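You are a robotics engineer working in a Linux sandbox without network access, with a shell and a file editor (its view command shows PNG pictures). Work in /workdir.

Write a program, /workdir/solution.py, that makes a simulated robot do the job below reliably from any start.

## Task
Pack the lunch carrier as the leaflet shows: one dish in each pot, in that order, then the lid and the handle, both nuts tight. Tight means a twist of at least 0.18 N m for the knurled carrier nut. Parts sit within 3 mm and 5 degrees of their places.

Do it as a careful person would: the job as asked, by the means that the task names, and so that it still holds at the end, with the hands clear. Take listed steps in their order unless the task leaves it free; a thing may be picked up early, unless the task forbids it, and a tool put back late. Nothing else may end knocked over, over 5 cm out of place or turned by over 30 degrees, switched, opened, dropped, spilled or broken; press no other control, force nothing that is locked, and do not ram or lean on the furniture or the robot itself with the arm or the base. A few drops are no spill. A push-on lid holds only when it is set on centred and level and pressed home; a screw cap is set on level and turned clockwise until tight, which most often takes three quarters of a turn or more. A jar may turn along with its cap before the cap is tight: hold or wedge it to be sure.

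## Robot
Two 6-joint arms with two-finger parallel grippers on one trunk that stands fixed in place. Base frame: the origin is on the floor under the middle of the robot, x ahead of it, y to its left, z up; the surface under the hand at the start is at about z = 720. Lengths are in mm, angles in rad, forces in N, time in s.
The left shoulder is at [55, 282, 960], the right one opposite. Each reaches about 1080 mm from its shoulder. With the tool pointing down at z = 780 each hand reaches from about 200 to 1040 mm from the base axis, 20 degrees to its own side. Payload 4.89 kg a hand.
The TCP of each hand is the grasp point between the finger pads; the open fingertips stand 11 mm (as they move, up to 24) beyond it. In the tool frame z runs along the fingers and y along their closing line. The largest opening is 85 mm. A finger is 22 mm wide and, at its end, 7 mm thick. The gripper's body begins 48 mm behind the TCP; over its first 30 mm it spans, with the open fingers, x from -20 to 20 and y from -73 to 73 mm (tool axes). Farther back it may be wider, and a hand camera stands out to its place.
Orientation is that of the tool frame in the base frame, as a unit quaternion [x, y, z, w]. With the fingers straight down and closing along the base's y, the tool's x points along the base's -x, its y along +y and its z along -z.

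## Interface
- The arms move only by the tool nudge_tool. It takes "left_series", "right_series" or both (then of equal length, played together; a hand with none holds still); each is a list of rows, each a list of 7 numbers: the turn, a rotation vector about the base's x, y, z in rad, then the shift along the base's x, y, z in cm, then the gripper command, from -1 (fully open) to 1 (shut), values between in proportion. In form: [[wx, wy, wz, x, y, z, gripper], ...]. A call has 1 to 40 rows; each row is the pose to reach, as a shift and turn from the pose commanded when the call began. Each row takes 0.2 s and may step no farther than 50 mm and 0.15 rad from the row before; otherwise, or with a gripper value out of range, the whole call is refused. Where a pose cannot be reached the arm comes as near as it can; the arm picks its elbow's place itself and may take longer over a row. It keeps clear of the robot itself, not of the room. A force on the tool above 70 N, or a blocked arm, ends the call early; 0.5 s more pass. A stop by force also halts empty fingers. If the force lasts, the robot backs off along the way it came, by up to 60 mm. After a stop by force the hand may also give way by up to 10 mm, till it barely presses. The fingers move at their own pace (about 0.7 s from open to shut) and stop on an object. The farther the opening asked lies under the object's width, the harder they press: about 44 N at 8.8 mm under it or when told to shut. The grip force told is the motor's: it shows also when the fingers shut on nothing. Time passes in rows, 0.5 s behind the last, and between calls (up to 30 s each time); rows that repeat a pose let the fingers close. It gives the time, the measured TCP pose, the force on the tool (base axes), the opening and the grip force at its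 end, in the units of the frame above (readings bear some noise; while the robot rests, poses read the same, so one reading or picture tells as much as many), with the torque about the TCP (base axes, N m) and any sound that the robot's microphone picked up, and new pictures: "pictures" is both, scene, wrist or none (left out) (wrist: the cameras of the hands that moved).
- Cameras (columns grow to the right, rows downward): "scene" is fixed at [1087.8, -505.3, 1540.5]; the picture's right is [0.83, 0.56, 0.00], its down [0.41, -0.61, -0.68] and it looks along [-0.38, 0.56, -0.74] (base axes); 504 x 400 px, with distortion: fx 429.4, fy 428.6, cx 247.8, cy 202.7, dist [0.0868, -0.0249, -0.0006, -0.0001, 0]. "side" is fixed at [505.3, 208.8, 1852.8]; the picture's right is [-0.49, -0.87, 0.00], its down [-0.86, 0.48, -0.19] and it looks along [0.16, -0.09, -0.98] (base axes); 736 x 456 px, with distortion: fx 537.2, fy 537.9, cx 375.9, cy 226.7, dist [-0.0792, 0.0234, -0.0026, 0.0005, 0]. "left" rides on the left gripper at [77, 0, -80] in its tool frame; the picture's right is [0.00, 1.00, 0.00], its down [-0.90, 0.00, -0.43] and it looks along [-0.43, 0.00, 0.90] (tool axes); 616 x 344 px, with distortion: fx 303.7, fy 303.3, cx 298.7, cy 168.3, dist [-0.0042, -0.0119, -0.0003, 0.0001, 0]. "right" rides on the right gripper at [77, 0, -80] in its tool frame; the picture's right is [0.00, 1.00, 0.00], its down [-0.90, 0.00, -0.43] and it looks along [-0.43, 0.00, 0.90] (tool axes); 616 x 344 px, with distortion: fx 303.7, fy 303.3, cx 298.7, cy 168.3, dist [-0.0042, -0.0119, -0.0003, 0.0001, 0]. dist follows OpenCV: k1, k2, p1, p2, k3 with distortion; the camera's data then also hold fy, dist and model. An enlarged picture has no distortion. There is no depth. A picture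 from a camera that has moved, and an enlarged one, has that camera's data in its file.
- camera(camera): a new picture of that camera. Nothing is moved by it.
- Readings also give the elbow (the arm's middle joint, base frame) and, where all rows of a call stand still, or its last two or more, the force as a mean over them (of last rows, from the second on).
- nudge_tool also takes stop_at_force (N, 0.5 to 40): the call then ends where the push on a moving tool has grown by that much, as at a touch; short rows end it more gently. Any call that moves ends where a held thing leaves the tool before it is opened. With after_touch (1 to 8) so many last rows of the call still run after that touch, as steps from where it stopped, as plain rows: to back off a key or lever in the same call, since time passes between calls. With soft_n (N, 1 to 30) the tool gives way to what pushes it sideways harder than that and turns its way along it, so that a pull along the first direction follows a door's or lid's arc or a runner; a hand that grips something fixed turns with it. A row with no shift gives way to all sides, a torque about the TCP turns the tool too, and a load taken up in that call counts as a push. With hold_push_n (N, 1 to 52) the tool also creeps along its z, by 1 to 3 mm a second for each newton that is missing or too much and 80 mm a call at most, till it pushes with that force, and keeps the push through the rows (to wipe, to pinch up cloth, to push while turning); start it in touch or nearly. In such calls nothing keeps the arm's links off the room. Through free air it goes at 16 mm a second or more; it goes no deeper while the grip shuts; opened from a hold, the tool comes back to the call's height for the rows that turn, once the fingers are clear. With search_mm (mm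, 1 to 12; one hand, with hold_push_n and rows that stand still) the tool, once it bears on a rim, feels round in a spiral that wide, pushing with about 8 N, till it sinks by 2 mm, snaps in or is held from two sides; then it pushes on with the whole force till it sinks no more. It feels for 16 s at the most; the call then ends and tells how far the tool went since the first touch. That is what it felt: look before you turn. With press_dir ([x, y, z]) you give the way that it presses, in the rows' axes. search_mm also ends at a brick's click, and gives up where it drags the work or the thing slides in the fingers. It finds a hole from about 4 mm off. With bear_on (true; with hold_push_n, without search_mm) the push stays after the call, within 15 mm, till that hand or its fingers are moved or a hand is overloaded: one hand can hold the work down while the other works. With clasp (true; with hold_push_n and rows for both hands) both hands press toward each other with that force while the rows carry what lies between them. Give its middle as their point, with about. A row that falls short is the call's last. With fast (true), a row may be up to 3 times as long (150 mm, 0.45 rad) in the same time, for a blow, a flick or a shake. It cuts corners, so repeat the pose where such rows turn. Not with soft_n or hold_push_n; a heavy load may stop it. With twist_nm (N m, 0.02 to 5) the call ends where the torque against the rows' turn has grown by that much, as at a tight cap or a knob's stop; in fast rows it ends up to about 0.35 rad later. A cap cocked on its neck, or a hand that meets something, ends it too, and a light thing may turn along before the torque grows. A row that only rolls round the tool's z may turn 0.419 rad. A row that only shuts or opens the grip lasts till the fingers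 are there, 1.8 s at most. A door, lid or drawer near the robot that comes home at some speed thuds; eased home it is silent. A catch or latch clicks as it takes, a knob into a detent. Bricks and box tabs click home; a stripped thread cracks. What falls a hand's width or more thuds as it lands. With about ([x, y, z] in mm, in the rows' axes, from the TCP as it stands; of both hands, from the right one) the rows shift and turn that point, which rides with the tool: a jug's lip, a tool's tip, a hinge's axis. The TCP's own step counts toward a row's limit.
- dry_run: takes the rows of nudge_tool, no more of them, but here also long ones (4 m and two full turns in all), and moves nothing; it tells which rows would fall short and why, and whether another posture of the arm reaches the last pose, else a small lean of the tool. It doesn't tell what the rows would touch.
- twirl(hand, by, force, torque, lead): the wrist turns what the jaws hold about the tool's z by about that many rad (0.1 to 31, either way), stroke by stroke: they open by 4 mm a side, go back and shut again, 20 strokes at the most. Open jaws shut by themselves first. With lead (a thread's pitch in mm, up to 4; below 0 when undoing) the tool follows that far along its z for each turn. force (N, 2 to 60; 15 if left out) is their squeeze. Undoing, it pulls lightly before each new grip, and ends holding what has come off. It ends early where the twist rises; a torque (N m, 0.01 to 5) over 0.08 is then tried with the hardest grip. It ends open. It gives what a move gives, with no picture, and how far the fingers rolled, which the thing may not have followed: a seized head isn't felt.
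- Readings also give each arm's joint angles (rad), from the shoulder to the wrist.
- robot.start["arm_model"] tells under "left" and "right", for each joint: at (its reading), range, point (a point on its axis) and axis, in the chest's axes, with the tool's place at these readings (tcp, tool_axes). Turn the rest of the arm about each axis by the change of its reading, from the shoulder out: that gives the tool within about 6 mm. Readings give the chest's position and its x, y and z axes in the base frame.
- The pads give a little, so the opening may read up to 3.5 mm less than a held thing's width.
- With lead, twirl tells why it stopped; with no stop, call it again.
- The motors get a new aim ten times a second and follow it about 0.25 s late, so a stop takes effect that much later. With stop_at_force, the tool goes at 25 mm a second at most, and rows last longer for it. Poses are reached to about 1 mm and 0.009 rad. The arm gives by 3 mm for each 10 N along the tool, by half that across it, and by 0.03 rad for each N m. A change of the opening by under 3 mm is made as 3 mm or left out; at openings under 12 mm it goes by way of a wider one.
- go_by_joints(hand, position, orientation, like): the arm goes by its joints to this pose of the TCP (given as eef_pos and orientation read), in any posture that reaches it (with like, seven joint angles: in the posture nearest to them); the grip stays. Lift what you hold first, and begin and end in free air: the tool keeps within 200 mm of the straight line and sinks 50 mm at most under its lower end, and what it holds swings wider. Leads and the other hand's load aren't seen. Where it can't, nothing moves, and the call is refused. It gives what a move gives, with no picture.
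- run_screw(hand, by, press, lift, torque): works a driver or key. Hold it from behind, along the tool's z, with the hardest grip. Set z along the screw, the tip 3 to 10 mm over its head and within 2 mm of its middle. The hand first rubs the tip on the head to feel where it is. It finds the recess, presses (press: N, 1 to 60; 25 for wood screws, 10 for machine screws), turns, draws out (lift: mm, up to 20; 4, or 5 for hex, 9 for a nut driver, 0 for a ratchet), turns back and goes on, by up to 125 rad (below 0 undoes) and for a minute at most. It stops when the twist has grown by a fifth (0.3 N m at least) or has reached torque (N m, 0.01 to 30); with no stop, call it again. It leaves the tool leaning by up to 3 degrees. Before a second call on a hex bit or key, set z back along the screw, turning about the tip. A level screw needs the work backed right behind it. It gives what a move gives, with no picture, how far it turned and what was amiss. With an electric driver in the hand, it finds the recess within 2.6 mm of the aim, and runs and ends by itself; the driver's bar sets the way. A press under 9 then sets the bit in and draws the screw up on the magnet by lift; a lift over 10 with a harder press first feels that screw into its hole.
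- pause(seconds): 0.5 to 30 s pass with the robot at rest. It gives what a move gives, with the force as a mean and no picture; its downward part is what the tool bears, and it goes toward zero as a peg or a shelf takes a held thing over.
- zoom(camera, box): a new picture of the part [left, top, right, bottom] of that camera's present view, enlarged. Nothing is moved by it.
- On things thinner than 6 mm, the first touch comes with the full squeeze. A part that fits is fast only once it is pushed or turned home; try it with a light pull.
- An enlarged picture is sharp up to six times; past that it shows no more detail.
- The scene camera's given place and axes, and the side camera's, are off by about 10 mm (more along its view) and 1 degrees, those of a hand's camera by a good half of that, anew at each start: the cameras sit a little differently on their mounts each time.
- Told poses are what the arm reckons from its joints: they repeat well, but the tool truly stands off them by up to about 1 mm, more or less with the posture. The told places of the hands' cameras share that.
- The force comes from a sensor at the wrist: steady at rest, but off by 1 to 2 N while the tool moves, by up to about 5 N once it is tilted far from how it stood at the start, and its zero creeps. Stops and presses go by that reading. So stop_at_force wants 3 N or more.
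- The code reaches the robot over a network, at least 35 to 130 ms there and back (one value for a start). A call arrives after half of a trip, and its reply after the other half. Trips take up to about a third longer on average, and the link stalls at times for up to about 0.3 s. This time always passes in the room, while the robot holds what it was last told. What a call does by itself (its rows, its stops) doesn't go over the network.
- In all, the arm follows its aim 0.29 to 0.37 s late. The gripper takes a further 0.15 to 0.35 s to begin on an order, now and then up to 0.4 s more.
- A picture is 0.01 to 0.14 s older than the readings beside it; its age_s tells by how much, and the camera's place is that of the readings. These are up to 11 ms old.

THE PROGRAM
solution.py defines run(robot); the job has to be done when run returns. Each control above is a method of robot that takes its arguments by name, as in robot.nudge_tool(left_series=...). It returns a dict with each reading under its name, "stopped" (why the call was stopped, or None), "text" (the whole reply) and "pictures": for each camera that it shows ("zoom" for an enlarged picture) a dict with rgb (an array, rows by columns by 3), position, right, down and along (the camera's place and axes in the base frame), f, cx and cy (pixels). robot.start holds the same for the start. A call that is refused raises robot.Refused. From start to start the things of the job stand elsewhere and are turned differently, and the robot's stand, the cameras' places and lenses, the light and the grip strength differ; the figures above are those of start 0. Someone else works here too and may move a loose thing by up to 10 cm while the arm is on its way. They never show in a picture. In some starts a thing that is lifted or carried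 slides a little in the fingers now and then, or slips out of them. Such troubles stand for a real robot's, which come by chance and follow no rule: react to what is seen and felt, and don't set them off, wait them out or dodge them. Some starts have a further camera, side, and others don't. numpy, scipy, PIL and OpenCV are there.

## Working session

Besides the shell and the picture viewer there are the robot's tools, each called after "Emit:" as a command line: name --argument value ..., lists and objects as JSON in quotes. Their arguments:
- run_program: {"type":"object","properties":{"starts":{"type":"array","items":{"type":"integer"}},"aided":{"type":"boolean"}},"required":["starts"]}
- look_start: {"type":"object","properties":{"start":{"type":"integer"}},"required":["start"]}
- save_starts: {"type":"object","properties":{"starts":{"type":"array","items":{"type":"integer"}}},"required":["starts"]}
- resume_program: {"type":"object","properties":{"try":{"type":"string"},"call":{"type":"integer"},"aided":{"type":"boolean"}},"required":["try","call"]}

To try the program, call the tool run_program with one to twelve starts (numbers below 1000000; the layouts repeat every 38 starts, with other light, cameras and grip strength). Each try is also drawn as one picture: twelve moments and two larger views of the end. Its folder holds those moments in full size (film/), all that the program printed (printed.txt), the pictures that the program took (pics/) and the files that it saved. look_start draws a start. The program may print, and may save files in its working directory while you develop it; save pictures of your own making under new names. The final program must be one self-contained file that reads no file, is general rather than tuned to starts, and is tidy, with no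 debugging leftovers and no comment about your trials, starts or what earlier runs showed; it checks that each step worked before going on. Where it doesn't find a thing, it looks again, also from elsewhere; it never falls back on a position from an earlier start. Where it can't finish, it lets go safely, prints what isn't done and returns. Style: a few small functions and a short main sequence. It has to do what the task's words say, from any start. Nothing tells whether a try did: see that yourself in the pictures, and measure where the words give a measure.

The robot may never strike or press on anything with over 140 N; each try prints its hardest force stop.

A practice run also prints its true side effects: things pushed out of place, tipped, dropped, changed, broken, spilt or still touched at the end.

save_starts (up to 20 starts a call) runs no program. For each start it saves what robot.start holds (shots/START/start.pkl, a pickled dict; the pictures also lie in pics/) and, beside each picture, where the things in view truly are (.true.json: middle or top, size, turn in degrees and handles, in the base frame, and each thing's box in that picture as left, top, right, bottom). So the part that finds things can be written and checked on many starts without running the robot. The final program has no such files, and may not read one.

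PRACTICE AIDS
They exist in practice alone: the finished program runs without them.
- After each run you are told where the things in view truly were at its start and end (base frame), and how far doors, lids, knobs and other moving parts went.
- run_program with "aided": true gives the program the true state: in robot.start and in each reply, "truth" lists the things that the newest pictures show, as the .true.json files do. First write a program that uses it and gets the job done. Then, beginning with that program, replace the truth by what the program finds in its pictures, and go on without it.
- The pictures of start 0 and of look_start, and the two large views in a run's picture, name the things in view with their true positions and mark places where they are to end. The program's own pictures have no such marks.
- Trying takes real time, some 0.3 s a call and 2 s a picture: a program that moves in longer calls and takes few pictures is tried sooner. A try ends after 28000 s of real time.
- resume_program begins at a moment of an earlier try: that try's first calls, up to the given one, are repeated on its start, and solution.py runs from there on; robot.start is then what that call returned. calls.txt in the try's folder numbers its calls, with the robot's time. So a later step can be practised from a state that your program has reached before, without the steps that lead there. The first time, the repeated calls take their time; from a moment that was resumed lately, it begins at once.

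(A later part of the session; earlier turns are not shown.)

Emit:
run_program --starts '[191,193,194,195,196,197,198,206,208,215,221,222]' --aided true

```text
start 191: the program ran to its end; ended at 1038 s after 642 calls; force stops 0; side effects: carrier patty broken; picture: runs/032_start191/film.png
truly, at the start (base frame, mm): lunch carrier frame middle [790.0, -1.0, 816.0], turned -89.0 degrees; carrier pot middle [865.0, 224.0, 749.0], turned 30.0 degrees; thick corn cake middle [612.0, -414.0, 740.0], turned 150.0 degrees; carrier pot middle [634.0, 165.0, 749.0], turned 0.0 degrees; pork patty middle [745.0, -406.0, 745.0], turned -107.0 degrees; carrier pot middle [822.0, 445.0, 748.0], turned 146.0 degrees; green sauce tub middle [807.0, -286.0, 745.0], turned 99.0 degrees; carrier pot middle [660.0, 351.0, 749.0], turned -89.0 degrees; little caramel flan middle [728.0, -312.0, 744.0], turned -79.0 degrees; carrier lid middle [672.0, -168.0, 744.0], turned -89.0 degrees; carrier handle middle [655.0, -4.0, 760.0], turned -89.0 degrees; knurled carrier nut middle [893.0, 76.0, 730.0], turned -137.0 degrees; knurled carrier nut middle [853.0, -123.0, 738.0], turned 88.0 degrees; green serving mat middle [748.0, -347.0, 732.0], turned -89.0 degrees; lunch board middle [740.0, -2.0, 725.0], turned -89.0 degrees
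truly, at the end (base frame, mm): lunch carrier frame middle [790.0, -1.0, 816.0], turned -89.0 degrees; carrier pot middle [790.0, -1.0, 789.0], turned -89.0 degrees; thick corn cake middle [791.0, -2.0, 752.0], turned 122.0 degrees; carrier pot middle [790.0, -1.0, 755.0], turned 92.0 degrees; pork patty middle [641.0, 158.0, 741.0], turned 135.0 degrees; carrier pot middle [822.0, 446.0, 748.0], turned 146.0 degrees; green sauce tub middle [807.0, -286.0, 745.0], turned 99.0 degrees; carrier pot middle [660.0, 351.0, 749.0], turned -89.0 degrees; little caramel flan middle [728.0, -312.0, 744.0], turned -79.0 degrees; carrier lid middle [672.0, -168.0, 744.0], turned -89.0 degrees; carrier handle middle [655.0, -4.0, 760.0], turned -89.0 degrees; knurled carrier nut middle [893.0, 76.0, 730.0], turned -137.0 degrees; knurled carrier nut middle [853.0, -123.0, 738.0], turned 88.0 degrees
[320] Trying again: the pork patty has shifted.
[394] Trying again: the pork patty has shifted.
[412] Trying again: the pork patty has shifted.
[436] Trying again: the fingers met something beside the pork patty.
[541] Trying again: the left arm fell short.
[543] Trying again: the left arm fell short.
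[582] Trying again: the pork patty slipped out of the fingers.
[623] Trying again: the pork patty was not where it had been.
[641] Trying again: the pork patty has shifted.
[641] The job is not done: the pork patty could not be put in its place.
[642] END 1038 s

start 193: the program ran to its end; ended at 2139 s after 1144 calls; force stops 0; side effects: none; picture: runs/032_start193/film.png
truly, at the start (base frame, mm): lunch carrier frame middle [796.0, 131.0, 816.0], turned -91.0 degrees; carrier pot middle [891.0, 323.0, 749.0], turned 8.0 degrees; thick corn cake middle [802.0, -191.0, 744.0], turned -90.0 degrees; carrier pot middle [677.0, 308.0, 749.0], turned -91.0 degrees; pork patty middle [794.0, -68.0, 741.0], turned -4.0 degrees; carrier pot middle [876.0, 535.0, 749.0], turned -101.0 degrees; green sauce tub middle [772.0, -290.0, 745.0], turned 97.0 degrees; carrier pot middle [656.0, 530.0, 749.0], turned -111.0 degrees; little caramel flan middle [624.0, -252.0, 742.0], turned -113.0 degrees; carrier lid middle [672.0, -32.0, 744.0], turned -91.0 degrees; carrier handle middle [661.0, 133.0, 760.0], turned -91.0 degrees; knurled carrier nut middle [857.0, -86.0, 738.0], turned -118.0 degrees; knurled carrier nut middle [827.0, 5.0, 738.0], turned -32.0 degrees; green serving mat middle [742.0, -213.0, 732.0], turned -91.0 degrees; lunch board middle [746.0, 132.0, 725.0], turned -91.0 degrees
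truly, at the end (base frame, mm): lunch carrier frame middle [799.0, 136.0, 816.0], turned -96.0 degrees; carrier pot middle [799.0, 135.0, 754.0], turned -96.0 degrees; thick corn cake middle [798.0, 135.0, 751.0], turned -52.0 degrees; carrier pot middle [798.0, 136.0, 788.0], turned -96.0 degrees; pork patty middle [798.0, 136.0, 786.0], turned 20.0 degrees; carrier pot middle [798.0, 136.0, 822.0], turned 84.0 degrees; green sauce tub middle [799.0, 135.0, 820.0], turned 137.0 degrees; carrier pot middle [798.0, 136.0, 856.0], turned 84.0 degrees; little caramel flan middle [797.0, 136.0, 853.0], turned -121.0 degrees; carrier lid middle [798.0, 136.0, 885.0], turned -96.0 degrees; carrier handle middle [798.0, 137.0, 910.0], turned -96.0 degrees; knurled carrier nut middle [792.0, 69.0, 891.0], turned 174.0 degrees; knurled carrier nut middle [806.0, 204.0, 891.0], turned -117.0 degrees
[285] Trying again: the pot slipped out of the fingers.
[318] Trying again: the pot was not where it had been.
[1102] tight right 40.0 0.33
[1126] tight left 41.0 0.46
[1136] The carrier is packed, and both nuts are tight.
[1144] END 2139 s

start 194: the program ran to its end; ended at 687 s after 437 calls; force stops 0; side effects: none; picture: runs/032_start194/film.png
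truly, at the start (base frame, mm): lunch carrier frame middle [812.0, -23.0, 816.0], turned -92.0 degrees; carrier pot middle [840.0, 151.0, 749.0], turned -92.0 degrees; thick corn cake middle [812.0, -395.0, 744.0], turned 53.0 degrees; carrier pot middle [696.0, 156.0, 749.0], turned -92.0 degrees; pork patty middle [613.0, -421.0, 741.0], turned -176.0 degrees; carrier pot middle [865.0, 315.0, 749.0], turned 161.0 degrees; green sauce tub middle [655.0, -308.0, 745.0], turned 125.0 degrees; carrier pot middle [666.0, 381.0, 749.0], turned 55.0 degrees; little caramel flan middle [723.0, -428.0, 744.0], turned -19.0 degrees; carrier lid middle [704.0, -193.0, 744.0], turned 170.0 degrees; carrier handle middle [677.0, -19.0, 760.0], turned -92.0 degrees; knurled carrier nut middle [878.0, -158.0, 738.0], turned -35.0 degrees; knurled carrier nut middle [898.0, -212.0, 738.0], turned 98.0 degrees; green serving mat middle [750.0, -366.0, 732.0], turned -92.0 degrees; lunch board middle [762.0, -22.0, 725.0], turned -92.0 degrees
truly, at the end (base frame, mm): lunch carrier frame middle [812.0, -23.0, 816.0], turned -92.0 degrees; carrier pot middle [812.0, -23.0, 755.0], turned 88.0 degrees; thick corn cake middle [812.0, -23.0, 752.0], turned 65.0 degrees; carrier pot middle [696.0, 156.0, 749.0], turned -92.0 degrees; pork patty middle [613.0, -421.0, 741.0], turned -176.0 degrees; carrier pot middle [865.0, 315.0, 749.0], turned 161.0 degrees; green sauce tub middle [655.0, -308.0, 745.0], turned 125.0 degrees; carrier pot middle [666.0, 381.0, 749.0], turned 55.0 degrees; little caramel flan middle [723.0, -428.0, 744.0], turned -19.0 degrees; carrier lid middle [704.0, -193.0, 744.0], turned 170.0 degrees; carrier handle middle [677.0, -19.0, 760.0], turned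 -92.0 degrees; knurled carrier nut middle [878.0, -158.0, 738.0], turned -35.0 degrees; knurled carrier nut middle [898.0, -212.0, 738.0], turned 98.0 degrees
[266] Trying again: the corn cake has shifted.
[291] Trying again: the corn cake has shifted.
[368] Trying again: the fingers met something beside the corn cake.
[379] Trying again: no way to grasp the corn cake.
[400] Trying again: the corn cake has shifted.
[412] Trying again: no way to grasp the corn cake.
[420] Trying again: no way to grasp the corn cake.
[428] Trying again: no way to grasp the corn cake.
[436] Trying again: no way to grasp the corn cake.
[436] The job is not done: the corn cake could not be put in its place.
[437] END 686 s

start 195: the program ran to its end; ended at 2000 s after 1142 calls; force stops 0; side effects: none; picture: runs/032_start195/film.png
truly, at the start (base frame, mm): lunch carrier frame middle [755.0, -7.0, 816.0], turned -90.0 degrees; carrier pot middle [791.0, 151.0, 749.0], turned 8.0 degrees; thick corn cake middle [633.0, -432.0, 744.0], turned 71.0 degrees; carrier pot middle [633.0, 168.0, 749.0], turned -90.0 degrees; pork patty middle [752.0, -305.0, 745.0], turned 103.0 degrees; carrier pot middle [800.0, 440.0, 748.0], turned -38.0 degrees; green sauce tub middle [660.0, -350.0, 745.0], turned 79.0 degrees; carrier pot middle [589.0, 422.0, 749.0], turned -43.0 degrees; little caramel flan middle [548.0, -352.0, 736.0], turned -103.0 degrees; carrier lid middle [633.0, -172.0, 744.0], turned -90.0 degrees; carrier handle middle [584.0, -3.0, 760.0], turned -113.0 degrees; knurled carrier nut middle [818.0, -155.0, 738.0], turned -141.0 degrees; knurled carrier nut middle [867.0, -209.0, 728.0], turned -12.0 degrees; green serving mat middle [705.0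, -352.0, 732.0], turned -90.0 degrees; lunch board middle [705.0, -7.0, 725.0], turned -90.0 degrees
truly, at the end (base frame, mm): lunch carrier frame middle [755.0, -8.0, 816.0], turned -90.0 degrees; carrier pot middle [756.0, -7.0, 754.0], turned -90.0 degrees; thick corn cake middle [755.0, -8.0, 751.0], turned 57.0 degrees; carrier pot middle [755.0, -8.0, 788.0], turned 89.0 degrees; pork patty middle [755.0, -8.0, 786.0], turned 73.0 degrees; carrier pot middle [754.0, -8.0, 822.0], turned -90.0 degrees; green sauce tub middle [755.0, -8.0, 820.0], turned 49.0 degrees; carrier pot middle [755.0, -8.0, 856.0], turned -89.0 degrees; little caramel flan middle [755.0, -7.0, 853.0], turned -59.0 degrees; carrier lid middle [754.0, -7.0, 885.0], turned -90.0 degrees; carrier handle middle [754.0, -6.0, 910.0], turned 90.0 degrees; knurled carrier nut middle [755.0, 60.0, 891.0], turned -30.0 degrees; knurled carrier nut middle [755.0, -76.0, 891.0], turned -58.0 degrees; green serving mat middle [705.0, -352.0, 732.0], turned -90.0 degrees
[403] Trying again: the left arm fell short.
[1111] tight left 41.0 0.32
[1124] tight right 41.0 0.44
[1134] The carrier is packed, and both nuts are tight.
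[1142] END 2000 s

start 196: the program ran to its end; ended at 1189 s after 760 calls; force stops 0; side effects: carrier flan broken; picture: runs/032_start196/film.png
truly, at the start (base frame, mm): lunch carrier frame middle [855.0, -7.0, 816.0], turned -90.0 degrees; carrier pot middle [877.0, 168.0, 749.0], turned -90.0 degrees; thick corn cake middle [685.0, -342.0, 742.0], turned -64.0 degrees; carrier pot middle [733.0, 168.0, 749.0], turned -90.0 degrees; pork patty middle [849.0, -455.0, 739.0], turned -83.0 degrees; carrier pot middle [920.0, 373.0, 749.0], turned -46.0 degrees; green sauce tub middle [858.0, -175.0, 741.0], turned -128.0 degrees; carrier pot middle [720.0, 441.0, 748.0], turned 30.0 degrees; little caramel flan middle [745.0, -433.0, 744.0], turned -162.0 degrees; carrier lid middle [733.0, -172.0, 744.0], turned -90.0 degrees; carrier handle middle [720.0, -7.0, 760.0], turned -90.0 degrees; knurled carrier nut middle [874.0, -246.0, 738.0], turned 55.0 degrees; knurled carrier nut middle [931.0, -273.0, 738.0], turned -29.0 degrees; green serving mat middle [805.0, -352.0, 732.0], turned -90.0 degrees; lunch board middle [805.0, -7.0, 725.0], turned -90.0 degrees
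truly, at the end (base frame, mm): lunch carrier frame middle [855.0, -7.0, 816.0], turned -91.0 degrees; carrier pot middle [855.0, -6.0, 755.0], turned -91.0 degrees; thick corn cake middle [856.0, -7.0, 752.0], turned -19.0 degrees; carrier pot middle [856.0, -5.0, 789.0], turned -90.0 degrees; pork patty middle [857.0, -5.0, 787.0], turned 54.0 degrees; carrier pot middle [855.0, -5.0, 823.0], turned -91.0 degrees; green sauce tub middle [857.0, -7.0, 821.0], turned -89.0 degrees; carrier pot middle [856.0, -6.0, 857.0], turned -91.0 degrees; little caramel flan middle [857.0, -6.0, 854.0], turned -157.0 degrees; carrier lid middle [733.0, -172.0, 744.0], turned -90.0 degrees; carrier handle middle [720.0, -7.0, 760.0], turned -90.0 degrees; knurled carrier nut middle [874.0, -246.0, 738.0], turned 55.0 degrees; knurled carrier nut middle [931.0, -273.0, 738.0], turned -29.0 degrees
[295] Trying again: the pork patty slipped out of the fingers.
[589] Trying again: the fingers met something beside the flan.
[632] Trying again: the flan slipped out of the fingers.
[759] The job is not done: the flan is not to be found.
[760] END 1189 s

start 197: the program ran to its end; ended at 1865 s after 1099 calls; force stops 0; side effects: none; picture: runs/032_start197/film.png
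truly, at the start (base frame, mm): lunch carrier frame middle [810.0, 45.0, 816.0], turned -92.0 degrees; carrier pot middle [883.0, 250.0, 749.0], turned 51.0 degrees; thick corn cake middle [619.0, -303.0, 741.0], turned 161.0 degrees; carrier pot middle [695.0, 225.0, 749.0], turned -92.0 degrees; pork patty middle [793.0, -345.0, 745.0], turned -92.0 degrees; carrier pot middle [869.0, 466.0, 749.0], turned -117.0 degrees; green sauce tub middle [824.0, -248.0, 745.0], turned -172.0 degrees; carrier pot middle [674.0, 454.0, 749.0], turned 26.0 degrees; little caramel flan middle [707.0, -344.0, 744.0], turned 6.0 degrees; carrier lid middle [632.0, -136.0, 744.0], turned 149.0 degrees; carrier handle middle [675.0, 51.0, 760.0], turned -92.0 degrees; knurled carrier nut middle [888.0, -221.0, 738.0], turned -158.0 degrees; knurled carrier nut middle [881.0, -142.0, 738.0], turned -81.0 degrees; lunch board middle [760.0, 47.0, 725.0], turned -92.0 degrees; green serving mat middle [745.0, -298.0, 732.0], turned -92.0 degrees
truly, at the end (base frame, mm): lunch carrier frame middle [809.0, 44.0, 816.0], turned -92.0 degrees; carrier pot middle [808.0, 44.0, 788.0], turned 88.0 degrees; thick corn cake middle [809.0, 44.0, 751.0], turned -173.0 degrees; carrier pot middle [809.0, 45.0, 754.0], turned -93.0 degrees; pork patty middle [809.0, 43.0, 786.0], turned -65.0 degrees; carrier pot middle [809.0, 44.0, 822.0], turned 87.0 degrees; green sauce tub middle [808.0, 45.0, 820.0], turned -127.0 degrees; carrier pot middle [808.0, 44.0, 856.0], turned -93.0 degrees; little caramel flan middle [808.0, 44.0, 853.0], turned 4.0 degrees; carrier lid middle [808.0, 44.0, 885.0], turned 87.0 degrees; carrier handle middle [809.0, 44.0, 910.0], turned -92.0 degrees;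 knurled carrier nut middle [806.0, -24.0, 891.0], turned 141.0 degrees; knurled carrier nut middle [812.0, 112.0, 891.0], turned -161.0 degrees
[121] Trying again: the pot slipped out of the fingers.
[1063] tight left 41.0 0.32
[1081] tight right 41.0 0.43
[1091] The carrier is packed, and both nuts are tight.
[1099] END 1865 s

start 198: the program ran to its end; ended at 1871 s after 1105 calls; force stops 0; side effects: none; picture: runs/032_start198/film.png
truly, at the start (base frame, mm): lunch carrier frame middle [755.0, 143.0, 816.0], turned -90.0 degrees; carrier pot middle [859.0, 326.0, 748.0], turned -82.0 degrees; thick corn cake middle [812.0, -152.0, 743.0], turned -124.0 degrees; carrier pot middle [633.0, 318.0, 749.0], turned -90.0 degrees; pork patty middle [702.0, -209.0, 745.0], turned -22.0 degrees; carrier pot middle [830.0, 526.0, 749.0], turned -44.0 degrees; green sauce tub middle [608.0, -277.0, 745.0], turned 43.0 degrees; carrier pot middle [638.0, 591.0, 748.0], turned 0.0 degrees; little caramel flan middle [566.0, -174.0, 740.0], turned 168.0 degrees; carrier lid middle [633.0, -22.0, 744.0], turned -90.0 degrees; carrier handle middle [620.0, 143.0, 760.0], turned -90.0 degrees; knurled carrier nut middle [791.0, -10.0, 738.0], turned -133.0 degrees; knurled carrier nut middle [866.0, -77.0, 728.0], turned -67.0 degrees; green serving mat middle [705.0, -202.0, 732.0], turned -90.0 degrees; lunch board middle [705.0, 143.0, 725.0], turned -90.0 degrees
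truly, at the end (base frame, mm): lunch carrier frame middle [757.0, 144.0, 816.0], turned -90.0 degrees; carrier pot middle [758.0, 144.0, 754.0], turned -90.0 degrees; thick corn cake middle [757.0, 145.0, 751.0], turned -79.0 degrees; carrier pot middle [757.0, 144.0, 788.0], turned -90.0 degrees; pork patty middle [757.0, 144.0, 786.0], turned 23.0 degrees; carrier pot middle [757.0, 145.0, 822.0], turned -90.0 degrees; green sauce tub middle [759.0, 145.0, 820.0], turned 15.0 degrees; carrier pot middle [757.0, 144.0, 856.0], turned 90.0 degrees; little caramel flan middle [757.0, 146.0, 853.0], turned 169.0 degrees; carrier lid middle [757.0, 145.0, 885.0], turned -90.0 degrees; carrier handle middle [757.0, 145.0, 910.0], turned -90.0 degrees; knurled carrier nut middle [757.0, 212.0, 891.0], turned 142.0 degrees; knurled carrier nut middle [758.0, 76.0, 891.0], turned -135.0 degrees; green serving mat middle [705.0, -202.0, 732.0], turned -90.0 degrees
[1068] tight right 41.0 0.41
[1087] tight left 42.0 0.41
[1097] The carrier is packed, and both nuts are tight.
[1105] END 1871 s

start 206: the program ran to its end; ended at 2098 s after 1215 calls; force stops 0; side effects: none; picture: runs/032_start206/film.png
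truly, at the start (base frame, mm): lunch carrier frame middle [806.0, 151.0, 816.0], turned -88.0 degrees; carrier pot middle [822.0, 326.0, 749.0], turned -88.0 degrees; thick corn cake middle [785.0, -299.0, 738.0], turned -144.0 degrees; carrier pot middle [678.0, 321.0, 749.0], turned -88.0 degrees; pork patty middle [698.0, -156.0, 745.0], turned 170.0 degrees; carrier pot middle [846.0, 575.0, 749.0], turned 103.0 degrees; green sauce tub middle [665.0, -305.0, 738.0], turned -15.0 degrees; carrier pot middle [679.0, 485.0, 749.0], turned -164.0 degrees; little caramel flan middle [613.0, -220.0, 737.0], turned -152.0 degrees; carrier lid middle [686.0, -51.0, 744.0], turned -1.0 degrees; carrier handle middle [671.0, 146.0, 760.0], turned -88.0 degrees; knurled carrier nut middle [880.0, -87.0, 738.0], turned -64.0 degrees; knurled carrier nut middle [877.0, 39.0, 738.0], turned 117.0 degrees; lunch board middle [756.0, 149.0, 725.0], turned -88.0 degrees; green serving mat middle [768.0, -196.0, 732.0], turned -88.0 degrees
truly, at the end (base frame, mm): lunch carrier frame middle [806.0, 150.0, 816.0], turned -87.0 degrees; carrier pot middle [806.0, 150.0, 754.0], turned -87.0 degrees; thick corn cake middle [806.0, 152.0, 751.0], turned -94.0 degrees; carrier pot middle [806.0, 150.0, 788.0], turned -88.0 degrees; pork patty middle [806.0, 149.0, 786.0], turned -159.0 degrees; carrier pot middle [805.0, 150.0, 856.0], turned 92.0 degrees; green sauce tub middle [807.0, 150.0, 820.0], turned 75.0 degrees; carrier pot middle [806.0, 151.0, 822.0], turned 92.0 degrees; little caramel flan middle [805.0, 150.0, 853.0], turned -151.0 degrees; carrier lid middle [806.0, 150.0, 885.0], turned -87.0 degrees; carrier handle middle [806.0, 151.0, 910.0], turned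 -87.0 degrees; knurled carrier nut middle [809.0, 82.0, 891.0], turned -149.0 degrees; knurled carrier nut middle [803.0, 218.0, 891.0], turned -144.0 degrees
[1152] tight left 42.0 0.30
[1197] tight right 44.0 0.31
[1207] The carrier is packed, and both nuts are tight.
[1215] END 2098 s

start 208: the program ran to its end; ended at 442 s after 300 calls; force stops 0; side effects: none; picture: runs/032_start208/film.png
truly, at the start (base frame, mm): lunch carrier frame middle [755.0, 43.0, 816.0], turned -90.0 degrees; carrier pot middle [777.0, 218.0, 749.0], turned -90.0 degrees; thick corn cake middle [749.0, -243.0, 744.0], turned 142.0 degrees; carrier pot middle [627.0, 270.0, 749.0], turned 79.0 degrees; pork patty middle [755.0, -347.0, 745.0], turned -90.0 degrees; carrier pot middle [841.0, 415.0, 749.0], turned 116.0 degrees; green sauce tub middle [599.0, -244.0, 744.0], turned -171.0 degrees; carrier pot middle [603.0, 495.0, 747.0], turned -124.0 degrees; little caramel flan middle [628.0, -365.0, 744.0], turned -104.0 degrees; carrier lid middle [633.0, -122.0, 744.0], turned -90.0 degrees; carrier handle middle [620.0, 43.0, 760.0], turned -90.0 degrees; knurled carrier nut middle [859.0, -130.0, 732.0], turned -13.0 degrees; knurled carrier nut middle [781.0, -85.0, 738.0], turned 81.0 degrees; green serving mat middle [705.0, -302.0, 732.0], turned -90.0 degrees; lunch board middle [705.0, 43.0, 725.0], turned -90.0 degrees
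truly, at the end (base frame, mm): lunch carrier frame middle [755.0, 43.0, 816.0], turned -90.0 degrees; carrier pot middle [755.0, 43.0, 755.0], turned -90.0 degrees; thick corn cake middle [755.0, 43.0, 752.0], turned 108.0 degrees; carrier pot middle [627.0, 270.0, 749.0], turned 79.0 degrees; pork patty middle [755.0, -347.0, 745.0], turned -90.0 degrees; carrier pot middle [841.0, 415.0, 749.0], turned 116.0 degrees; green sauce tub middle [599.0, -244.0, 744.0], turned -171.0 degrees; carrier pot middle [603.0, 495.0, 747.0], turned -124.0 degrees; little caramel flan middle [628.0, -365.0, 744.0], turned -103.0 degrees; carrier lid middle [633.0, -122.0, 744.0], turned -90.0 degrees; carrier handle middle [620.0, 43.0, 760.0], turned -90.0 degrees; knurled carrier nut middle [859.0, -130.0, 732.0], turned -13.0 degrees; knurled carrier nut middle [781.0, -85.0, 738.0], turned 81.0 degrees; green serving mat middle [705.0, -302.0, 732.0], turned -90.0 degrees
[204] Trying again: the corn cake slipped out of the fingers.
[219] Trying again: no way to grasp the corn cake.
[227] Trying again: no way to grasp the corn cake.
[235] Trying again: no way to grasp the corn cake.
[243] Trying again: no way to grasp the corn cake.
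[251] Trying again: no way to grasp the corn cake.
[259] Trying again: no way to grasp the corn cake.
[267] Trying again: no way to grasp the corn cake.
[275] Trying again: no way to grasp the corn cake.
[283] Trying again: no way to grasp the corn cake.
[291] Trying again: no way to grasp the corn cake.
[299] Trying again: no way to grasp the corn cake.
[299] The job is not done: the corn cake could not be put in its place.
[300] END 442 s

start 215: the program ran to its end; ended at 1891 s after 1079 calls; force stops 0; side effects: none; picture: runs/032_start215/film.png
truly, at the start (base frame, mm): lunch carrier frame middle [856.0, 61.0, 816.0], turned -90.0 degrees; carrier pot middle [897.0, 220.0, 749.0], turned 3.0 degrees; thick corn cake middle [838.0, -208.0, 744.0], turned -77.0 degrees; carrier pot middle [709.0, 217.0, 749.0], turned 177.0 degrees; pork patty middle [841.0, -325.0, 745.0], turned -103.0 degrees; carrier pot middle [945.0, 422.0, 749.0], turned 164.0 degrees; green sauce tub middle [651.0, -314.0, 737.0], turned -21.0 degrees; carrier pot middle [695.0, 441.0, 749.0], turned -110.0 degrees; little caramel flan middle [844.0, -111.0, 740.0], turned 19.0 degrees; carrier lid middle [735.0, -104.0, 744.0], turned -90.0 degrees; carrier handle middle [721.0, 61.0, 760.0], turned -90.0 degrees; knurled carrier nut middle [912.0, -151.0, 738.0], turned 68.0 degrees; knurled carrier nut middle [915.0, -55.0, 738.0], turned 155.0 degrees; green serving mat middle [808.0, -284.0, 732.0], turned -90.0 degrees; lunch board middle [806.0, 61.0, 725.0], turned -90.0 degrees
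truly, at the end (base frame, mm): lunch carrier frame middle [857.0, 64.0, 816.0], turned -90.0 degrees; carrier pot middle [858.0, 64.0, 754.0], turned 90.0 degrees; thick corn cake middle [857.0, 64.0, 751.0], turned -33.0 degrees; carrier pot middle [858.0, 63.0, 788.0], turned -89.0 degrees; pork patty middle [858.0, 63.0, 786.0], turned -56.0 degrees; carrier pot middle [858.0, 63.0, 822.0], turned 90.0 degrees; green sauce tub middle [859.0, 64.0, 820.0], turned -36.0 degrees; carrier pot middle [857.0, 64.0, 856.0], turned 90.0 degrees; little caramel flan middle [857.0, 64.0, 853.0], turned 35.0 degrees; carrier lid middle [858.0, 65.0, 885.0], turned -90.0 degrees; carrier handle middle [858.0, 63.0, 910.0], turned -90.0 degrees; knurled carrier nut middle [857.0, -4.0, 891.0], turned -33.0 degrees; knurled carrier nut middle [857.0, 132.0, 891.0], turned 2.0 degrees
[1032] tight right 41.0 0.51
[1061] tight left 40.0 0.38
[1071] The carrier is packed, and both nuts are tight.
[1079] END 1891 s

start 221: the program ran to its end; ended at 2019 s after 1160 calls; force stops 0; side effects: none; picture: runs/032_start221/film.png
truly, at the start (base frame, mm): lunch carrier frame middle [753.0, 41.0, 816.0], turned -92.0 degrees; carrier pot middle [781.0, 216.0, 749.0], turned -92.0 degrees; thick corn cake middle [701.0, -257.0, 744.0], turned 71.0 degrees; carrier pot middle [580.0, 302.0, 749.0], turned -103.0 degrees; pork patty middle [721.0, -345.0, 745.0], turned -146.0 degrees; carrier pot middle [850.0, 438.0, 749.0], turned -27.0 degrees; green sauce tub middle [626.0, -418.0, 741.0], turned -171.0 degrees; carrier pot middle [628.0, 477.0, 749.0], turned -180.0 degrees; little caramel flan middle [557.0, -305.0, 740.0], turned -88.0 degrees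; carrier lid middle [625.0, -119.0, 744.0], turned -92.0 degrees; carrier handle middle [618.0, 46.0, 760.0], turned -92.0 degrees; knurled carrier nut middle [812.0, -156.0, 738.0], turned 84.0 degrees; knurled carrier nut middle [788.0, -103.0, 738.0], turned -156.0 degrees; green serving mat middle [691.0, -302.0, 732.0], turned -92.0 degrees; lunch board middle [703.0, 43.0, 725.0], turned -92.0 degrees
truly, at the end (base frame, mm): lunch carrier frame middle [752.0, 41.0, 816.0], turned -92.0 degrees; carrier pot middle [752.0, 39.0, 754.0], turned -92.0 degrees; thick corn cake middle [751.0, 40.0, 751.0], turned 100.0 degrees; carrier pot middle [752.0, 40.0, 788.0], turned -92.0 degrees; pork patty middle [751.0, 40.0, 786.0], turned -118.0 degrees; carrier pot middle [752.0, 40.0, 822.0], turned 88.0 degrees; green sauce tub middle [752.0, 40.0, 820.0], turned -5.0 degrees; carrier pot middle [751.0, 40.0, 856.0], turned -92.0 degrees; little caramel flan middle [752.0, 41.0, 853.0], turned -90.0 degrees; carrier lid middle [752.0, 40.0, 885.0], turned -92.0 degrees; carrier handle middle [751.0, 41.0, 910.0], turned -92.0 degrees; knurled carrier nut middle [750.0, -27.0, 891.0], turned 49.0 degrees; knurled carrier nut middle [755.0, 109.0, 891.0], turned -65.0 degrees; green serving mat middle [691.0, -302.0, 732.0], turned -92.0 degrees
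[1123] tight left 42.0 0.43
[1142] tight right 42.0 0.37
[1152] The carrier is packed, and both nuts are tight.
[1160] END 2019 s

start 222: the program ran to its end; ended at 1967 s after 1175 calls; force stops 0; side effects: none; picture: runs/032_start222/film.png
truly, at the start (base frame, mm): lunch carrier frame middle [807.0, 0.0, 816.0], turned -89.0 degrees; carrier pot middle [825.0, 175.0, 749.0], turned -89.0 degrees; thick corn cake middle [808.0, -220.0, 740.0], turned 156.0 degrees; carrier pot middle [634.0, 268.0, 749.0], turned 151.0 degrees; pork patty middle [799.0, -311.0, 745.0], turned 133.0 degrees; carrier pot middle [889.0, 355.0, 749.0], turned 160.0 degrees; green sauce tub middle [655.0, -300.0, 744.0], turned -2.0 degrees; carrier pot middle [634.0, 443.0, 748.0], turned -7.0 degrees; little caramel flan middle [745.0, -396.0, 744.0], turned -78.0 degrees; carrier lid middle [664.0, -183.0, 744.0], turned 178.0 degrees; carrier handle middle [689.0, 30.0, 760.0], turned 115.0 degrees; knurled carrier nut middle [839.0, -114.0, 738.0], turned -1.0 degrees; knurled carrier nut middle [924.0, -191.0, 730.0], turned 150.0 degrees; green serving mat middle [766.0, -346.0, 732.0], turned -89.0 degrees; lunch board middle [757.0, -1.0, 725.0], turned -89.0 degrees
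truly, at the end (base frame, mm): lunch carrier frame middle [807.0, 0.0, 816.0], turned -87.0 degrees; carrier pot middle [806.0, 0.0, 754.0], turned -88.0 degrees; thick corn cake middle [806.0, 0.0, 751.0], turned 128.0 degrees; carrier pot middle [807.0, 0.0, 788.0], turned 92.0 degrees; pork patty middle [806.0, 0.0, 786.0], turned 106.0 degrees; carrier pot middle [806.0, 0.0, 822.0], turned 93.0 degrees; green sauce tub middle [807.0, 1.0, 820.0], turned -28.0 degrees; carrier pot middle [806.0, 0.0, 856.0], turned -88.0 degrees; little caramel flan middle [806.0, 0.0, 853.0], turned -76.0 degrees; carrier lid middle [807.0, 0.0, 885.0], turned 92.0 degrees; carrier handle middle [806.0, 1.0, 910.0], turned 93.0 degrees; knurled carrier nut middle [804.0, 68.0, 891.0], turned -178.0 degrees; knurled carrier nut middle [810.0, -68.0, 891.0], turned 107.0 degrees
[557] Trying again: the nut has slipped.
[1128] tight right 40.0 0.36
[1157] tight left 41.0 0.48
[1167] The carrier is packed, and both nuts are tight.
[1175] END 1967 s
```

```bash
cd /workdir; for s in 194 208; do echo == $s; sed -n '/PACK corn/,$p' runs/032_start$s/log.txt | grep -v "see pot" | cut -c1-200 | head -34; done
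```

```text
== 194
[ 154   242 p61] PACK corn cake
[ 154   242 p61] PLAN corn cake 1 ('right', array([-0.,  0.,  0.]), array([-0.  ,  0.  ,  0.49])) 1.7s
[ 159   252 p63]    carrier 0.89 [811.3 -23.7 730.9] yaw 88.0 tilt 0.0 ERR [-0.7 -0.7  0.7] yaw 0.0 tilt 0.0
[ 163   257 p65]  see corn cake right match 1.00 [ 811.5 -396.1  733.6] yaw -1.0 tilt 0.0 ERR [-0.5 -1.1  1.1] yaw 0.0 tilt 0.0 0.0s
[ 167   264 p66]  see corn cake right match 0.99 [ 811.4 -396.1  733.7] yaw -0.0 tilt 0.0 ERR [-0.6 -1.1  1.2] yaw 0.0 tilt 0.0 0.1s
[ 173   276 p66]    stop right stopped in row 5 (right hand): the held thing left the tool; [810.9, -395.8, 758.4] [1.1, 0.1, -0.3] 50.0 []
[ 180   287 p66]    stop right stopped in row 5 (right hand): the held thing left the tool; [810.9, -395.8, 758.3] [0.5, 0.4, -0.4] 50.0 []
[ 190   301 p66]    pinch 56 opening 48.6 width 47.3 force 1.9 calls 21
[ 195   309 p67]    load ['corn cake 0.93', 'frame 0.93'] w 47.3 1.9 d [2.25 0.   1.84] [ 0.  0. -0.] frame d [-0.25  0.08] |  [-2.6 -1.9 -0.1] yaw 0.0 tilt 0.2 |  [-0.9 -0.7  0.7] yaw 0.0 tilt 0.0
[ 199   316 p67]    release corn cake [ 0.51  0.46 12.15] gf 1.7
[ 207   327 p69]    carrier 0.90 [811.2 -23.7 731.2] yaw 88.0 tilt 0.0 ERR [-0.8 -0.7  0.9] yaw 0.0 tilt 0.0
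[ 211   331 p71]  see corn cake right match 0.85 [816.6 -23.1 740.6] yaw -101.2 tilt 30.3 ERR [-1.4  0.8 -1.5] yaw 0.0 tilt 30.3 0.6s
[ 211   331 p71] PLAN corn cake 1 None 0.9s
[ 211   331 p71] PLAN corn cake 6 ('right', array([ 0.05,  0.05, -0.55]), array([ 0.58,  0.16, -1.31])) 1.2s
[ 215   337 p73]  see corn cake right match 0.84 [816.5 -23.2 740.9] yaw -32.3 tilt 30.8 ERR [-1.5  0.9 -1.2] yaw 0.0 tilt 30.8 0.6s
[ 219   342 p74]  see corn cake right match 0.83 [816.5 -23.2 740.9] yaw -24.4 tilt 31.7 ERR [-1.8  0.7 -1.3] yaw 0.0 tilt 31.7 0.0s
[ 225   353 p74]    stop right stopped in row 5 (right hand): the held thing left the tool; [811.0, -20.4, 766.4] [0.7, 0.4, -0.3] 50.0 []
[ 235   367 p74]    pinch 56 opening 49.1 width 47.6 force 1.7 calls 14
[ 241   380 p74]    stop right stopped in row 8 (right hand): the force on the tool changed [682.6, 260.6, 754.5] [0.5, -1.9, -0.7] 47.6 []
[ 241   380 p74]    release corn cake [680.14 268.48 729.31] gf 2.4
[ 249   392 p76]    carrier 0.88 [811.5 -23.6 730. ] yaw 88.1 tilt 0.0 ERR [-0.5 -0.6 -0.2] yaw 0.1 tilt 0.0
[ 253   397 p78]  see corn cake right match 0.79 [680.4 268.8 728.1] yaw -76.6 tilt 11.1 ERR [ 1.7  0.6 -0.6] yaw 0.0 tilt 11.1 0.7s
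[ 253   397 p78] PLAN corn cake 1 ('left', array([-0.16,  0.11, -1.04]), array([0.  , 0.  , 0.49])) 2.5s
[ 258   409 p80]    carrier 0.89 [811.5 -23.4 729.6] yaw 88.2 tilt 0.0 ERR [-0.5 -0.4 -0.7] yaw 0.2 tilt 0.0
[ 262   414 p82]  see corn cake left match 0.74 [678.2 269.  729.2] yaw 108.3 tilt 21.9 ERR [ 2.1  0.8 -0.1] yaw 0.0 tilt 21.9 0.7s
[ 266   421 p83]  see corn cake left match 0.64 [680.8 270.8 728.6] yaw 129.9 tilt 0.0 ERR [0.8 0.8 0.1] yaw 0.0 tilt 0.0 0.9s
[ 266   421 p83] >>> Trying again: the corn cake has shifted.
[ 274   435 p85]    carrier 0.89 [811.5 -23.8 730.7] yaw 88.1 tilt 0.0 ERR [-0.5 -0.8  0.5] yaw 0.1 tilt 0.0
[ 279   443 p87]  see corn cake left match 0.71 [679.5 268.8 727.3] yaw -73.8 tilt 13.1 ERR [ 1.1  0.8 -1.5] yaw 0.0 tilt 13.1 0.7s
[ 279   443 p87] PLAN corn cake 1 ('left', array([-0.18,  0.14, -1.04]), array([ 0.  , -0.  ,  0.49])) 2.4s
[ 283   450 p89]    carrier 0.90 [811.5 -23.4 729.5] yaw 88.3 tilt 0.0 ERR [-0.5 -0.4 -0.8] yaw 0.3 tilt 0.0
[ 287   455 p91]  see corn cake left match 0.72 [678.2 269.3 728.9] yaw 104.0 tilt 21.3 ERR [ 2.1  0.9 -0.3] yaw 0.0 tilt 21.3 0.5s
[ 291   462 p92]  see corn cake left match 0.63 [679.  268.1 728.4] yaw 117.7 tilt 0.0 ERR [-1.  -1.9 -0.1] yaw 0.0 tilt 0.0 1.0s
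[ 291   462 p92] >>> Trying again: the corn cake has shifted.
== 208
[ 142   228 p55] PACK corn cake
[ 142   228 p55] PLAN corn cake 1 ('right', array([-0.,  0.,  0.]), array([ 0.  , -0.  , -0.52])) 2.2s
[ 147   238 p57]    carrier 0.81 [756.1  44.1 730.6] yaw -89.5 tilt 0.0 ERR [1.1 1.1 0.3] yaw 0.5 tilt 0.0
[ 151   243 p59]  see corn cake right match 0.98 [ 749.4 -241.9  734.2] yaw -1.2 tilt 0.0 ERR [0.4 1.1 1.7] yaw 0.0 tilt 0.0 0.0s
[ 155   249 p60]  see corn cake right match 0.96 [ 749.3 -242.   733.8] yaw -0.4 tilt 0.0 ERR [0.3 1.  1.3] yaw 0.0 tilt 0.0 0.1s
[ 185   299 p60]    pinch 56 opening 48.1 width 48.7 force 1.7 calls 28
[ 190   306 p61]    load ['corn cake 0.86', 'frame 0.93'] w 48.7 1.5 d [ 0.  0. -0.] [-0. -0. -0.] frame d [-0.57 -0.66] |  [ 0.4 -1.1  1.6] yaw 0.0 tilt 0.3 |  [0.5 0.4 0.3] yaw 0.5 tilt 0.0
[ 193   312 p61]    stop right stopped in row 9 (right hand): the held thing left the tool; [755.0, 43.8, 780.1] [0.7, 0.4, -0.4] 51.1 []
[ 197   317 p61]    stop right stopped in row 3 (right hand): the force on the tool changed [754.7, 43.4, 779.3] [0.1, 0.3, -0.2] 47.5 []
[ 204   325 p61] >>> Trying again: the corn cake slipped out of the fingers.
[ 215   342 p63]    carrier 0.91 [755.7  43.9 730.2] yaw -90.0 tilt 0.0 ERR [ 0.7  0.9 -0. ] yaw 0.0 tilt 0.0
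[ 219   346 p65]  see corn cake left match 0.89 [760.3  44.9 739.7] yaw -77.9 tilt 34.6 ERR [-1.   0.3 -2.8] yaw 0.0 tilt 34.6 0.4s
[ 219   346 p65] PLAN corn cake 1 None 0.8s
[ 219   346 p65] PLAN corn cake 6 None 0.8s
[ 219   346 p65] >>> Trying again: no way to grasp the corn cake.
[ 223   351 p67]    carrier 0.91 [755.8  44.1 730. ] yaw -89.9 tilt 0.0 ERR [ 0.8  1.1 -0.2] yaw 0.1 tilt 0.0
[ 227   355 p69]  see corn cake left match 0.88 [759.8  45.  740.1] yaw 17.7 tilt 34.4 ERR [-1.4  0.2 -2.4] yaw 0.0 tilt 34.4 0.0s
[ 227   355 p69] PLAN corn cake 1 None 0.7s
[ 227   355 p69] PLAN corn cake 6 None 0.7s
[ 227   355 p69] >>> Trying again: no way to grasp the corn cake.
[ 231   360 p71]    carrier 0.91 [755.8  44.1 730.2] yaw -89.9 tilt 0.0 ERR [ 0.8  1.1 -0. ] yaw 0.1 tilt 0.0
[ 235   364 p73]  see corn cake left match 0.84 [759.7  45.2 740.3] yaw 13.4 tilt 33.3 ERR [-1.3  0.4 -2.1] yaw 0.0 tilt 33.3 0.6s
[ 235   364 p73] PLAN corn cake 1 None 0.7s
[ 235   364 p73] PLAN corn cake 6 None 0.7s
[ 235   364 p73] >>> Trying again: no way to grasp the corn cake.
[ 239   370 p75]    carrier 0.91 [755.7  44.  730.3] yaw -89.9 tilt 0.0 ERR [0.7 1.  0.1] yaw 0.1 tilt 0.0
[ 243   374 p77]  see corn cake left match 0.89 [760.   44.9 740. ] yaw 19.9 tilt 33.5 ERR [-1.1  0.2 -2.4] yaw 0.0 tilt 33.5 0.0s
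[ 243   374 p77] PLAN corn cake 1 None 0.8s
[ 243   374 p77] PLAN corn cake 6 None 0.8s
[ 243   374 p77] >>> Trying again: no way to grasp the corn cake.
[ 247   379 p79]    carrier 0.91 [755.5  44.1 730.2] yaw -89.9 tilt 0.0 ERR [ 0.5  1.1 -0.1] yaw 0.1 tilt 0.0
[ 251   383 p81]  see corn cake left match 0.88 [759.9  44.9 740.3] yaw 10.6 tilt 34.1 ERR [-1.3  0.1 -2.1] yaw 0.0 tilt 34.1 0.0s
[ 251   383 p81] PLAN corn cake 1 None 0.7s
[ 251   383 p81] PLAN corn cake 6 None 0.8s
```

```bash
cd /workdir; echo == 191; sed -n '/PACK pork/,$p' runs/032_start191/log.txt | grep -v "see pot\|carrier" | cut -c1-200 | head -36; echo == 196;  sed -n '/PACK flan/,$p' runs/032_start196/log.txt | grep -v "see pot\|carrier" | cut -c1-200 | head -30
```

```text
== 191
[ 220   352 p75] PACK pork patty
[ 220   352 p75] PLAN pork patty 1 ('right', array([-0.,  0.,  0.]), array([-0. ,  0. , -0.5])) 1.2s
[ 229   370 p79]  see pork patty right match 0.98 [ 745.3 -405.9  732.9] yaw -1.5 tilt 0.0 ERR [ 0.3  0.1 -2.1] yaw 0.0 tilt 0.0 0.0s
[ 233   376 p80]  see pork patty right match 0.97 [ 745.3 -405.8  733.1] yaw -1.5 tilt 0.0 ERR [ 0.3  0.2 -1.9] yaw 0.0 tilt 0.0 0.0s
[ 242   392 p80]    stop right stopped in row 5 (right hand): the held thing left the tool; [745.6, -406.1, 757.7] [0.2, 0.2, 0.0] 52.0 []
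[ 287   459 p80]    stop right stopped in row 5 (right hand): the held thing left the tool; [745.6, -406.1, 758.1] [0.3, 0.2, 0.0] 48.3 []
[ 290   462 p80]    pinch 54 opening 47.7 width 48.0 force 1.6 calls 55
[ 295   470 p81]    load ['pork patty 0.85', 'frame 0.84'] w 48.0 1.7 d [0. 0. 0.] [-0.  0. -0.] frame d [0.06 0.15] |  [ 0.2 -0.  -1.5] yaw 0.0 tilt 0.1 |  [ 0.9  0.3 -1.5] yaw 0.1 tilt 0.0
[ 299   478 p81]    release pork patty [ 0.45  0.59 46.18] gf 1.6
[ 311   493 p85]  see pork patty right match 0.75 [796.    0.7 773.9] yaw -72.8 tilt 41.6 ERR [-0.6 -1.9 -5.6] yaw 0.0 tilt 41.6 0.6s
[ 311   493 p85] PLAN pork patty 1 None 1.0s
[ 311   493 p85] PLAN pork patty 6 ('left', array([-0.02,  0.07,  0.55]), array([-0.4 ,  0.69,  0.52])) 1.8s
[ 316   505 p87]  see pork patty left match 0.77 [796.7   1.6 774.6] yaw 45.7 tilt 41.0 ERR [ 0.7 -1.6 -4.8] yaw 0.0 tilt 41.0 0.5s
[ 320   512 p88]  see pork patty left match 0.62 [792.8   1.2 775.7] yaw 110.9 tilt 0.0 ERR [ 1.8  2.2 -1.3] yaw 0.0 tilt 0.0 0.9s
[ 320   512 p88] >>> Trying again: the pork patty has shifted.
[ 332   530 p92]  see pork patty right match 0.82 [796.1   1.7 774.2] yaw 37.1 tilt 42.0 ERR [-0.1 -1.5 -5.4] yaw 0.0 tilt 42.0 0.6s
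[ 332   530 p92] PLAN pork patty 1 None 0.9s
[ 332   530 p92] PLAN pork patty 6 ('left', array([0.02, 0.1 , 0.6 ]), array([-0.4 ,  0.69,  0.52])) 1.3s
[ 337   542 p94]  see pork patty left match 0.74 [796.5   1.9 774.6] yaw 31.1 tilt 40.2 ERR [ 0.6 -1.4 -4.8] yaw 0.0 tilt 40.2 0.6s
[ 341   548 p95]  see pork patty left match 0.71 [796.2   1.9 775. ] yaw 17.5 tilt 43.1 ERR [-0.2 -1.4 -4.7] yaw 0.0 tilt 43.1 1.0s
[ 368   590 p95]    pinch 54 opening 50.7 width 50.9 force 2.4 calls 25
[ 374   602 p95]    release pork patty [711.8  184.73 728.38] gf 1.6
[ 386   618 p99]  see pork patty left match 0.67 [713.6 186.5 728.9] yaw 37.7 tilt 0.0 ERR [ 1.6  2.5 -2.1] yaw 0.0 tilt 0.0 0.7s
[ 386   618 p99] PLAN pork patty 1 ('left', array([-0.  ,  0.  ,  0.52]), array([-0.  , -0.  , -0.49])) 3.4s
[ 394   632 p103]  see pork patty left match 0.68 [712.4 183.2 727.6] yaw 98.2 tilt 19.9 ERR [ 1.6  2.4 -4. ] yaw 0.0 tilt 19.9 0.8s
[ 394   632 p103] >>> Trying again: the pork patty has shifted.
[ 404   649 p107]  see pork patty left match 0.69 [712.6 182.5 728.1] yaw 94.0 tilt 20.1 ERR [ 1.7  1.8 -3.6] yaw 0.0 tilt 20.1 0.7s
[ 404   649 p107] PLAN pork patty 1 ('left', array([-0.33,  0.12, -1.05]), array([ 0.  , -0.  ,  0.54])) 2.8s
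[ 412   662 p111]  see pork patty left match 0.66 [713.7 186.5 728.7] yaw -52.7 tilt 0.0 ERR [ 1.7  2.5 -2.3] yaw 0.0 tilt 0.0 0.7s
[ 412   662 p111] >>> Trying again: the pork patty has shifted.
[ 422   690 p115]  see pork patty left match 0.71 [712.9 182.7 727.6] yaw 78.9 tilt 20.0 ERR [ 2.   1.9 -4. ] yaw 0.0 tilt 20.0 0.7s
[ 422   690 p115] PLAN pork patty 1 ('left', array([-0.33,  0.11,  0.52]), array([-0.  , -0.  , -1.03])) 2.7s
[ 430   702 p119]  see pork patty left match 0.71 [712.9 182.9 727.5] yaw 32.7 tilt 20.1 ERR [ 1.9  2.2 -4.1] yaw 0.0 tilt 20.1 0.8s
[ 434   708 p120]  see pork patty left match 0.69 [712.6 182.9 727.8] yaw 24.9 tilt 20.0 ERR [ 1.7  2.1 -3.8] yaw 0.0 tilt 20.0 0.9s
[ 436   713 p120]    stop left stopped in row 11 (left hand): the force on the tool changed [716.0, 193.0, 757.4] [-0.7, 0.7, -0.2] 69.6 []
[ 436   713 p120] >>> Trying again: the fingers met something beside the pork patty.
== 196
[ 497   796 p130] PACK flan
[ 497   796 p130] PLAN flan 1 ('right', array([ 0. , -0.1, -0. ]), array([-0.  , -0.1 , -0.02])) 0.6s
[ 506   813 p134]  see flan right match 0.93 [ 745.9 -432.9  733.7] yaw 4.8 tilt 0.0 ERR [ 0.9  0.1 -0.3] yaw 0.0 tilt 0.0 0.1s
[ 510   818 p135]  see flan right match 0.93 [ 745.9 -432.8  733.6] yaw 6.7 tilt 0.0 ERR [ 0.9  0.2 -0.4] yaw 0.0 tilt 0.0 0.1s
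[ 516   830 p135]    stop right stopped in row 5 (right hand): the held thing left the tool; [744.7, -432.8, 759.9] [0.3, 0.8, 0.9] 47.7 []
[ 522   840 p135]    stop right stopped in row 5 (right hand): the held thing left the tool; [744.6, -432.9, 759.8] [-0.5, 0.4, 0.1] 50.1 []
[ 523   842 p135]    stop right stopped in row 5 (right hand): the held thing left the tool; [744.5, -432.9, 759.9] [-0.4, 0.3, 0.6] 47.7 []
[ 529   851 p135]    stop right stopped in row 5 (right hand): the held thing left the tool; [744.5, -432.9, 760.0] [-0.3, 1.5, 0.7] 49.2 []
[ 530   852 p135]    stop right stopped in row 5 (right hand): the held thing left the tool; [744.3, -432.9, 760.1] [-0.8, 1.2, 0.4] 46.5 []
[ 537   863 p135]    stop right stopped in row 5 (right hand): the held thing left the tool; [744.3, -432.6, 760.8] [-1.0, 0.4, 0.9] 47.7 []
[ 543   872 p135]    stop right stopped in row 5 (right hand): the held thing left the tool; [744.1, -432.7, 760.4] [-0.1, 0.8, 0.8] 48.0 []
[ 544   874 p135]    stop right stopped in row 5 (right hand): the held thing left the tool; [743.9, -432.6, 760.5] [0.1, 1.5, 0.9] 45.6 []
[ 551   885 p135]    stop right stopped in row 5 (right hand): the held thing left the tool; [743.8, -432.6, 760.8] [0.3, 1.1, 1.6] 45.6 []
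[ 554   888 p135]    pinch 54 opening 44.5 width 44.4 force 1.4 calls 42
[ 559   896 p136]    load ['flan 0.80', 'frame 0.85'] w 44.4 1.1 d [-0.  0.  0.] [ 0.  0. -0.] frame d [-0.28 -0.53] |  [-0.6 -0.4 -0.6] yaw 0.0 tilt 0.4 |  [0.6 0.1 0.3] yaw 0.4 tilt 0.0
[ 563   904 p136]    release flan [  0.06  -0.4  114.25] gf 2.0
[ 575   917 p140]  see flan right match 0.71 [860.   -6.6 839.1] yaw 5.8 tilt 1.8 ERR [ 2.7  0.4 -4.9] yaw 0.0 tilt 1.8 1.1s
[ 575   917 p140] PLAN flan 1 ('right', array([ 0.  , -0.13, -0.01]), array([-0.  , -0.1 , -0.01])) 0.9s
[ 583   927 p144]  see flan right match 0.65 [859.3  -6.7 839.7] yaw 6.6 tilt 0.0 ERR [ 2.3  0.3 -4.3] yaw 0.0 tilt 0.0 1.1s
[ 587   932 p145]  see flan right match 0.64 [860.1  -7.9 839.9] yaw -140.8 tilt 10.2 ERR [ 2.2  0.6 -4.3] yaw 0.0 tilt 10.2 1.6s
[ 589   937 p145]    stop right stopped in row 6 (right hand): the force on the tool changed [853.7, -1.3, 884.5] [0.5, 0.9, 1.2] 60.0 []
[ 589   937 p145] >>> Trying again: the fingers met something beside the flan.
[ 600   950 p149]  see flan right match 0.65 [858.9  -6.8 840.2] yaw -91.0 tilt 0.0 ERR [ 1.9  0.2 -3.8] yaw 0.0 tilt 0.0 1.0s
[ 600   950 p149] PLAN flan 1 ('right', array([ 0.02, -0.1 ,  0.25]), array([ 0.02, -0.1 ,  0.25])) 0.9s
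[ 608   959 p153]  see flan right match 0.67 [859.3  -6.7 839.7] yaw 20.4 tilt 0.0 ERR [ 2.3  0.3 -4.3] yaw 0.0 tilt 0.0 1.0s
[ 612   964 p154]  see flan right match 0.57 [859.4  -6.8 839.7] yaw -137.2 tilt 0.0 ERR [ 2.4  0.2 -4.3] yaw 0.0 tilt 0.0 1.6s
[ 628   992 p154]    pinch 54 opening 46.5 width 44.4 force 2.3 calls 14
[ 629   994 p154]    stop right stopped in row 5 (right hand): the held thing left the tool; [858.1, -7.4, 906.4] [0.2, 1.2, 0.8] 47.1 []
[ 632   997 p154] >>> Trying again: the flan slipped out of the fingers.
[ 646  1013 p158]  see flan right match 0.00 [859.5  -6.4 730. ] yaw 14.4 tilt 0.0 ERR [   2.5   -0.4 -114. ] yaw 0.0 tilt 0.0 0.3s
```

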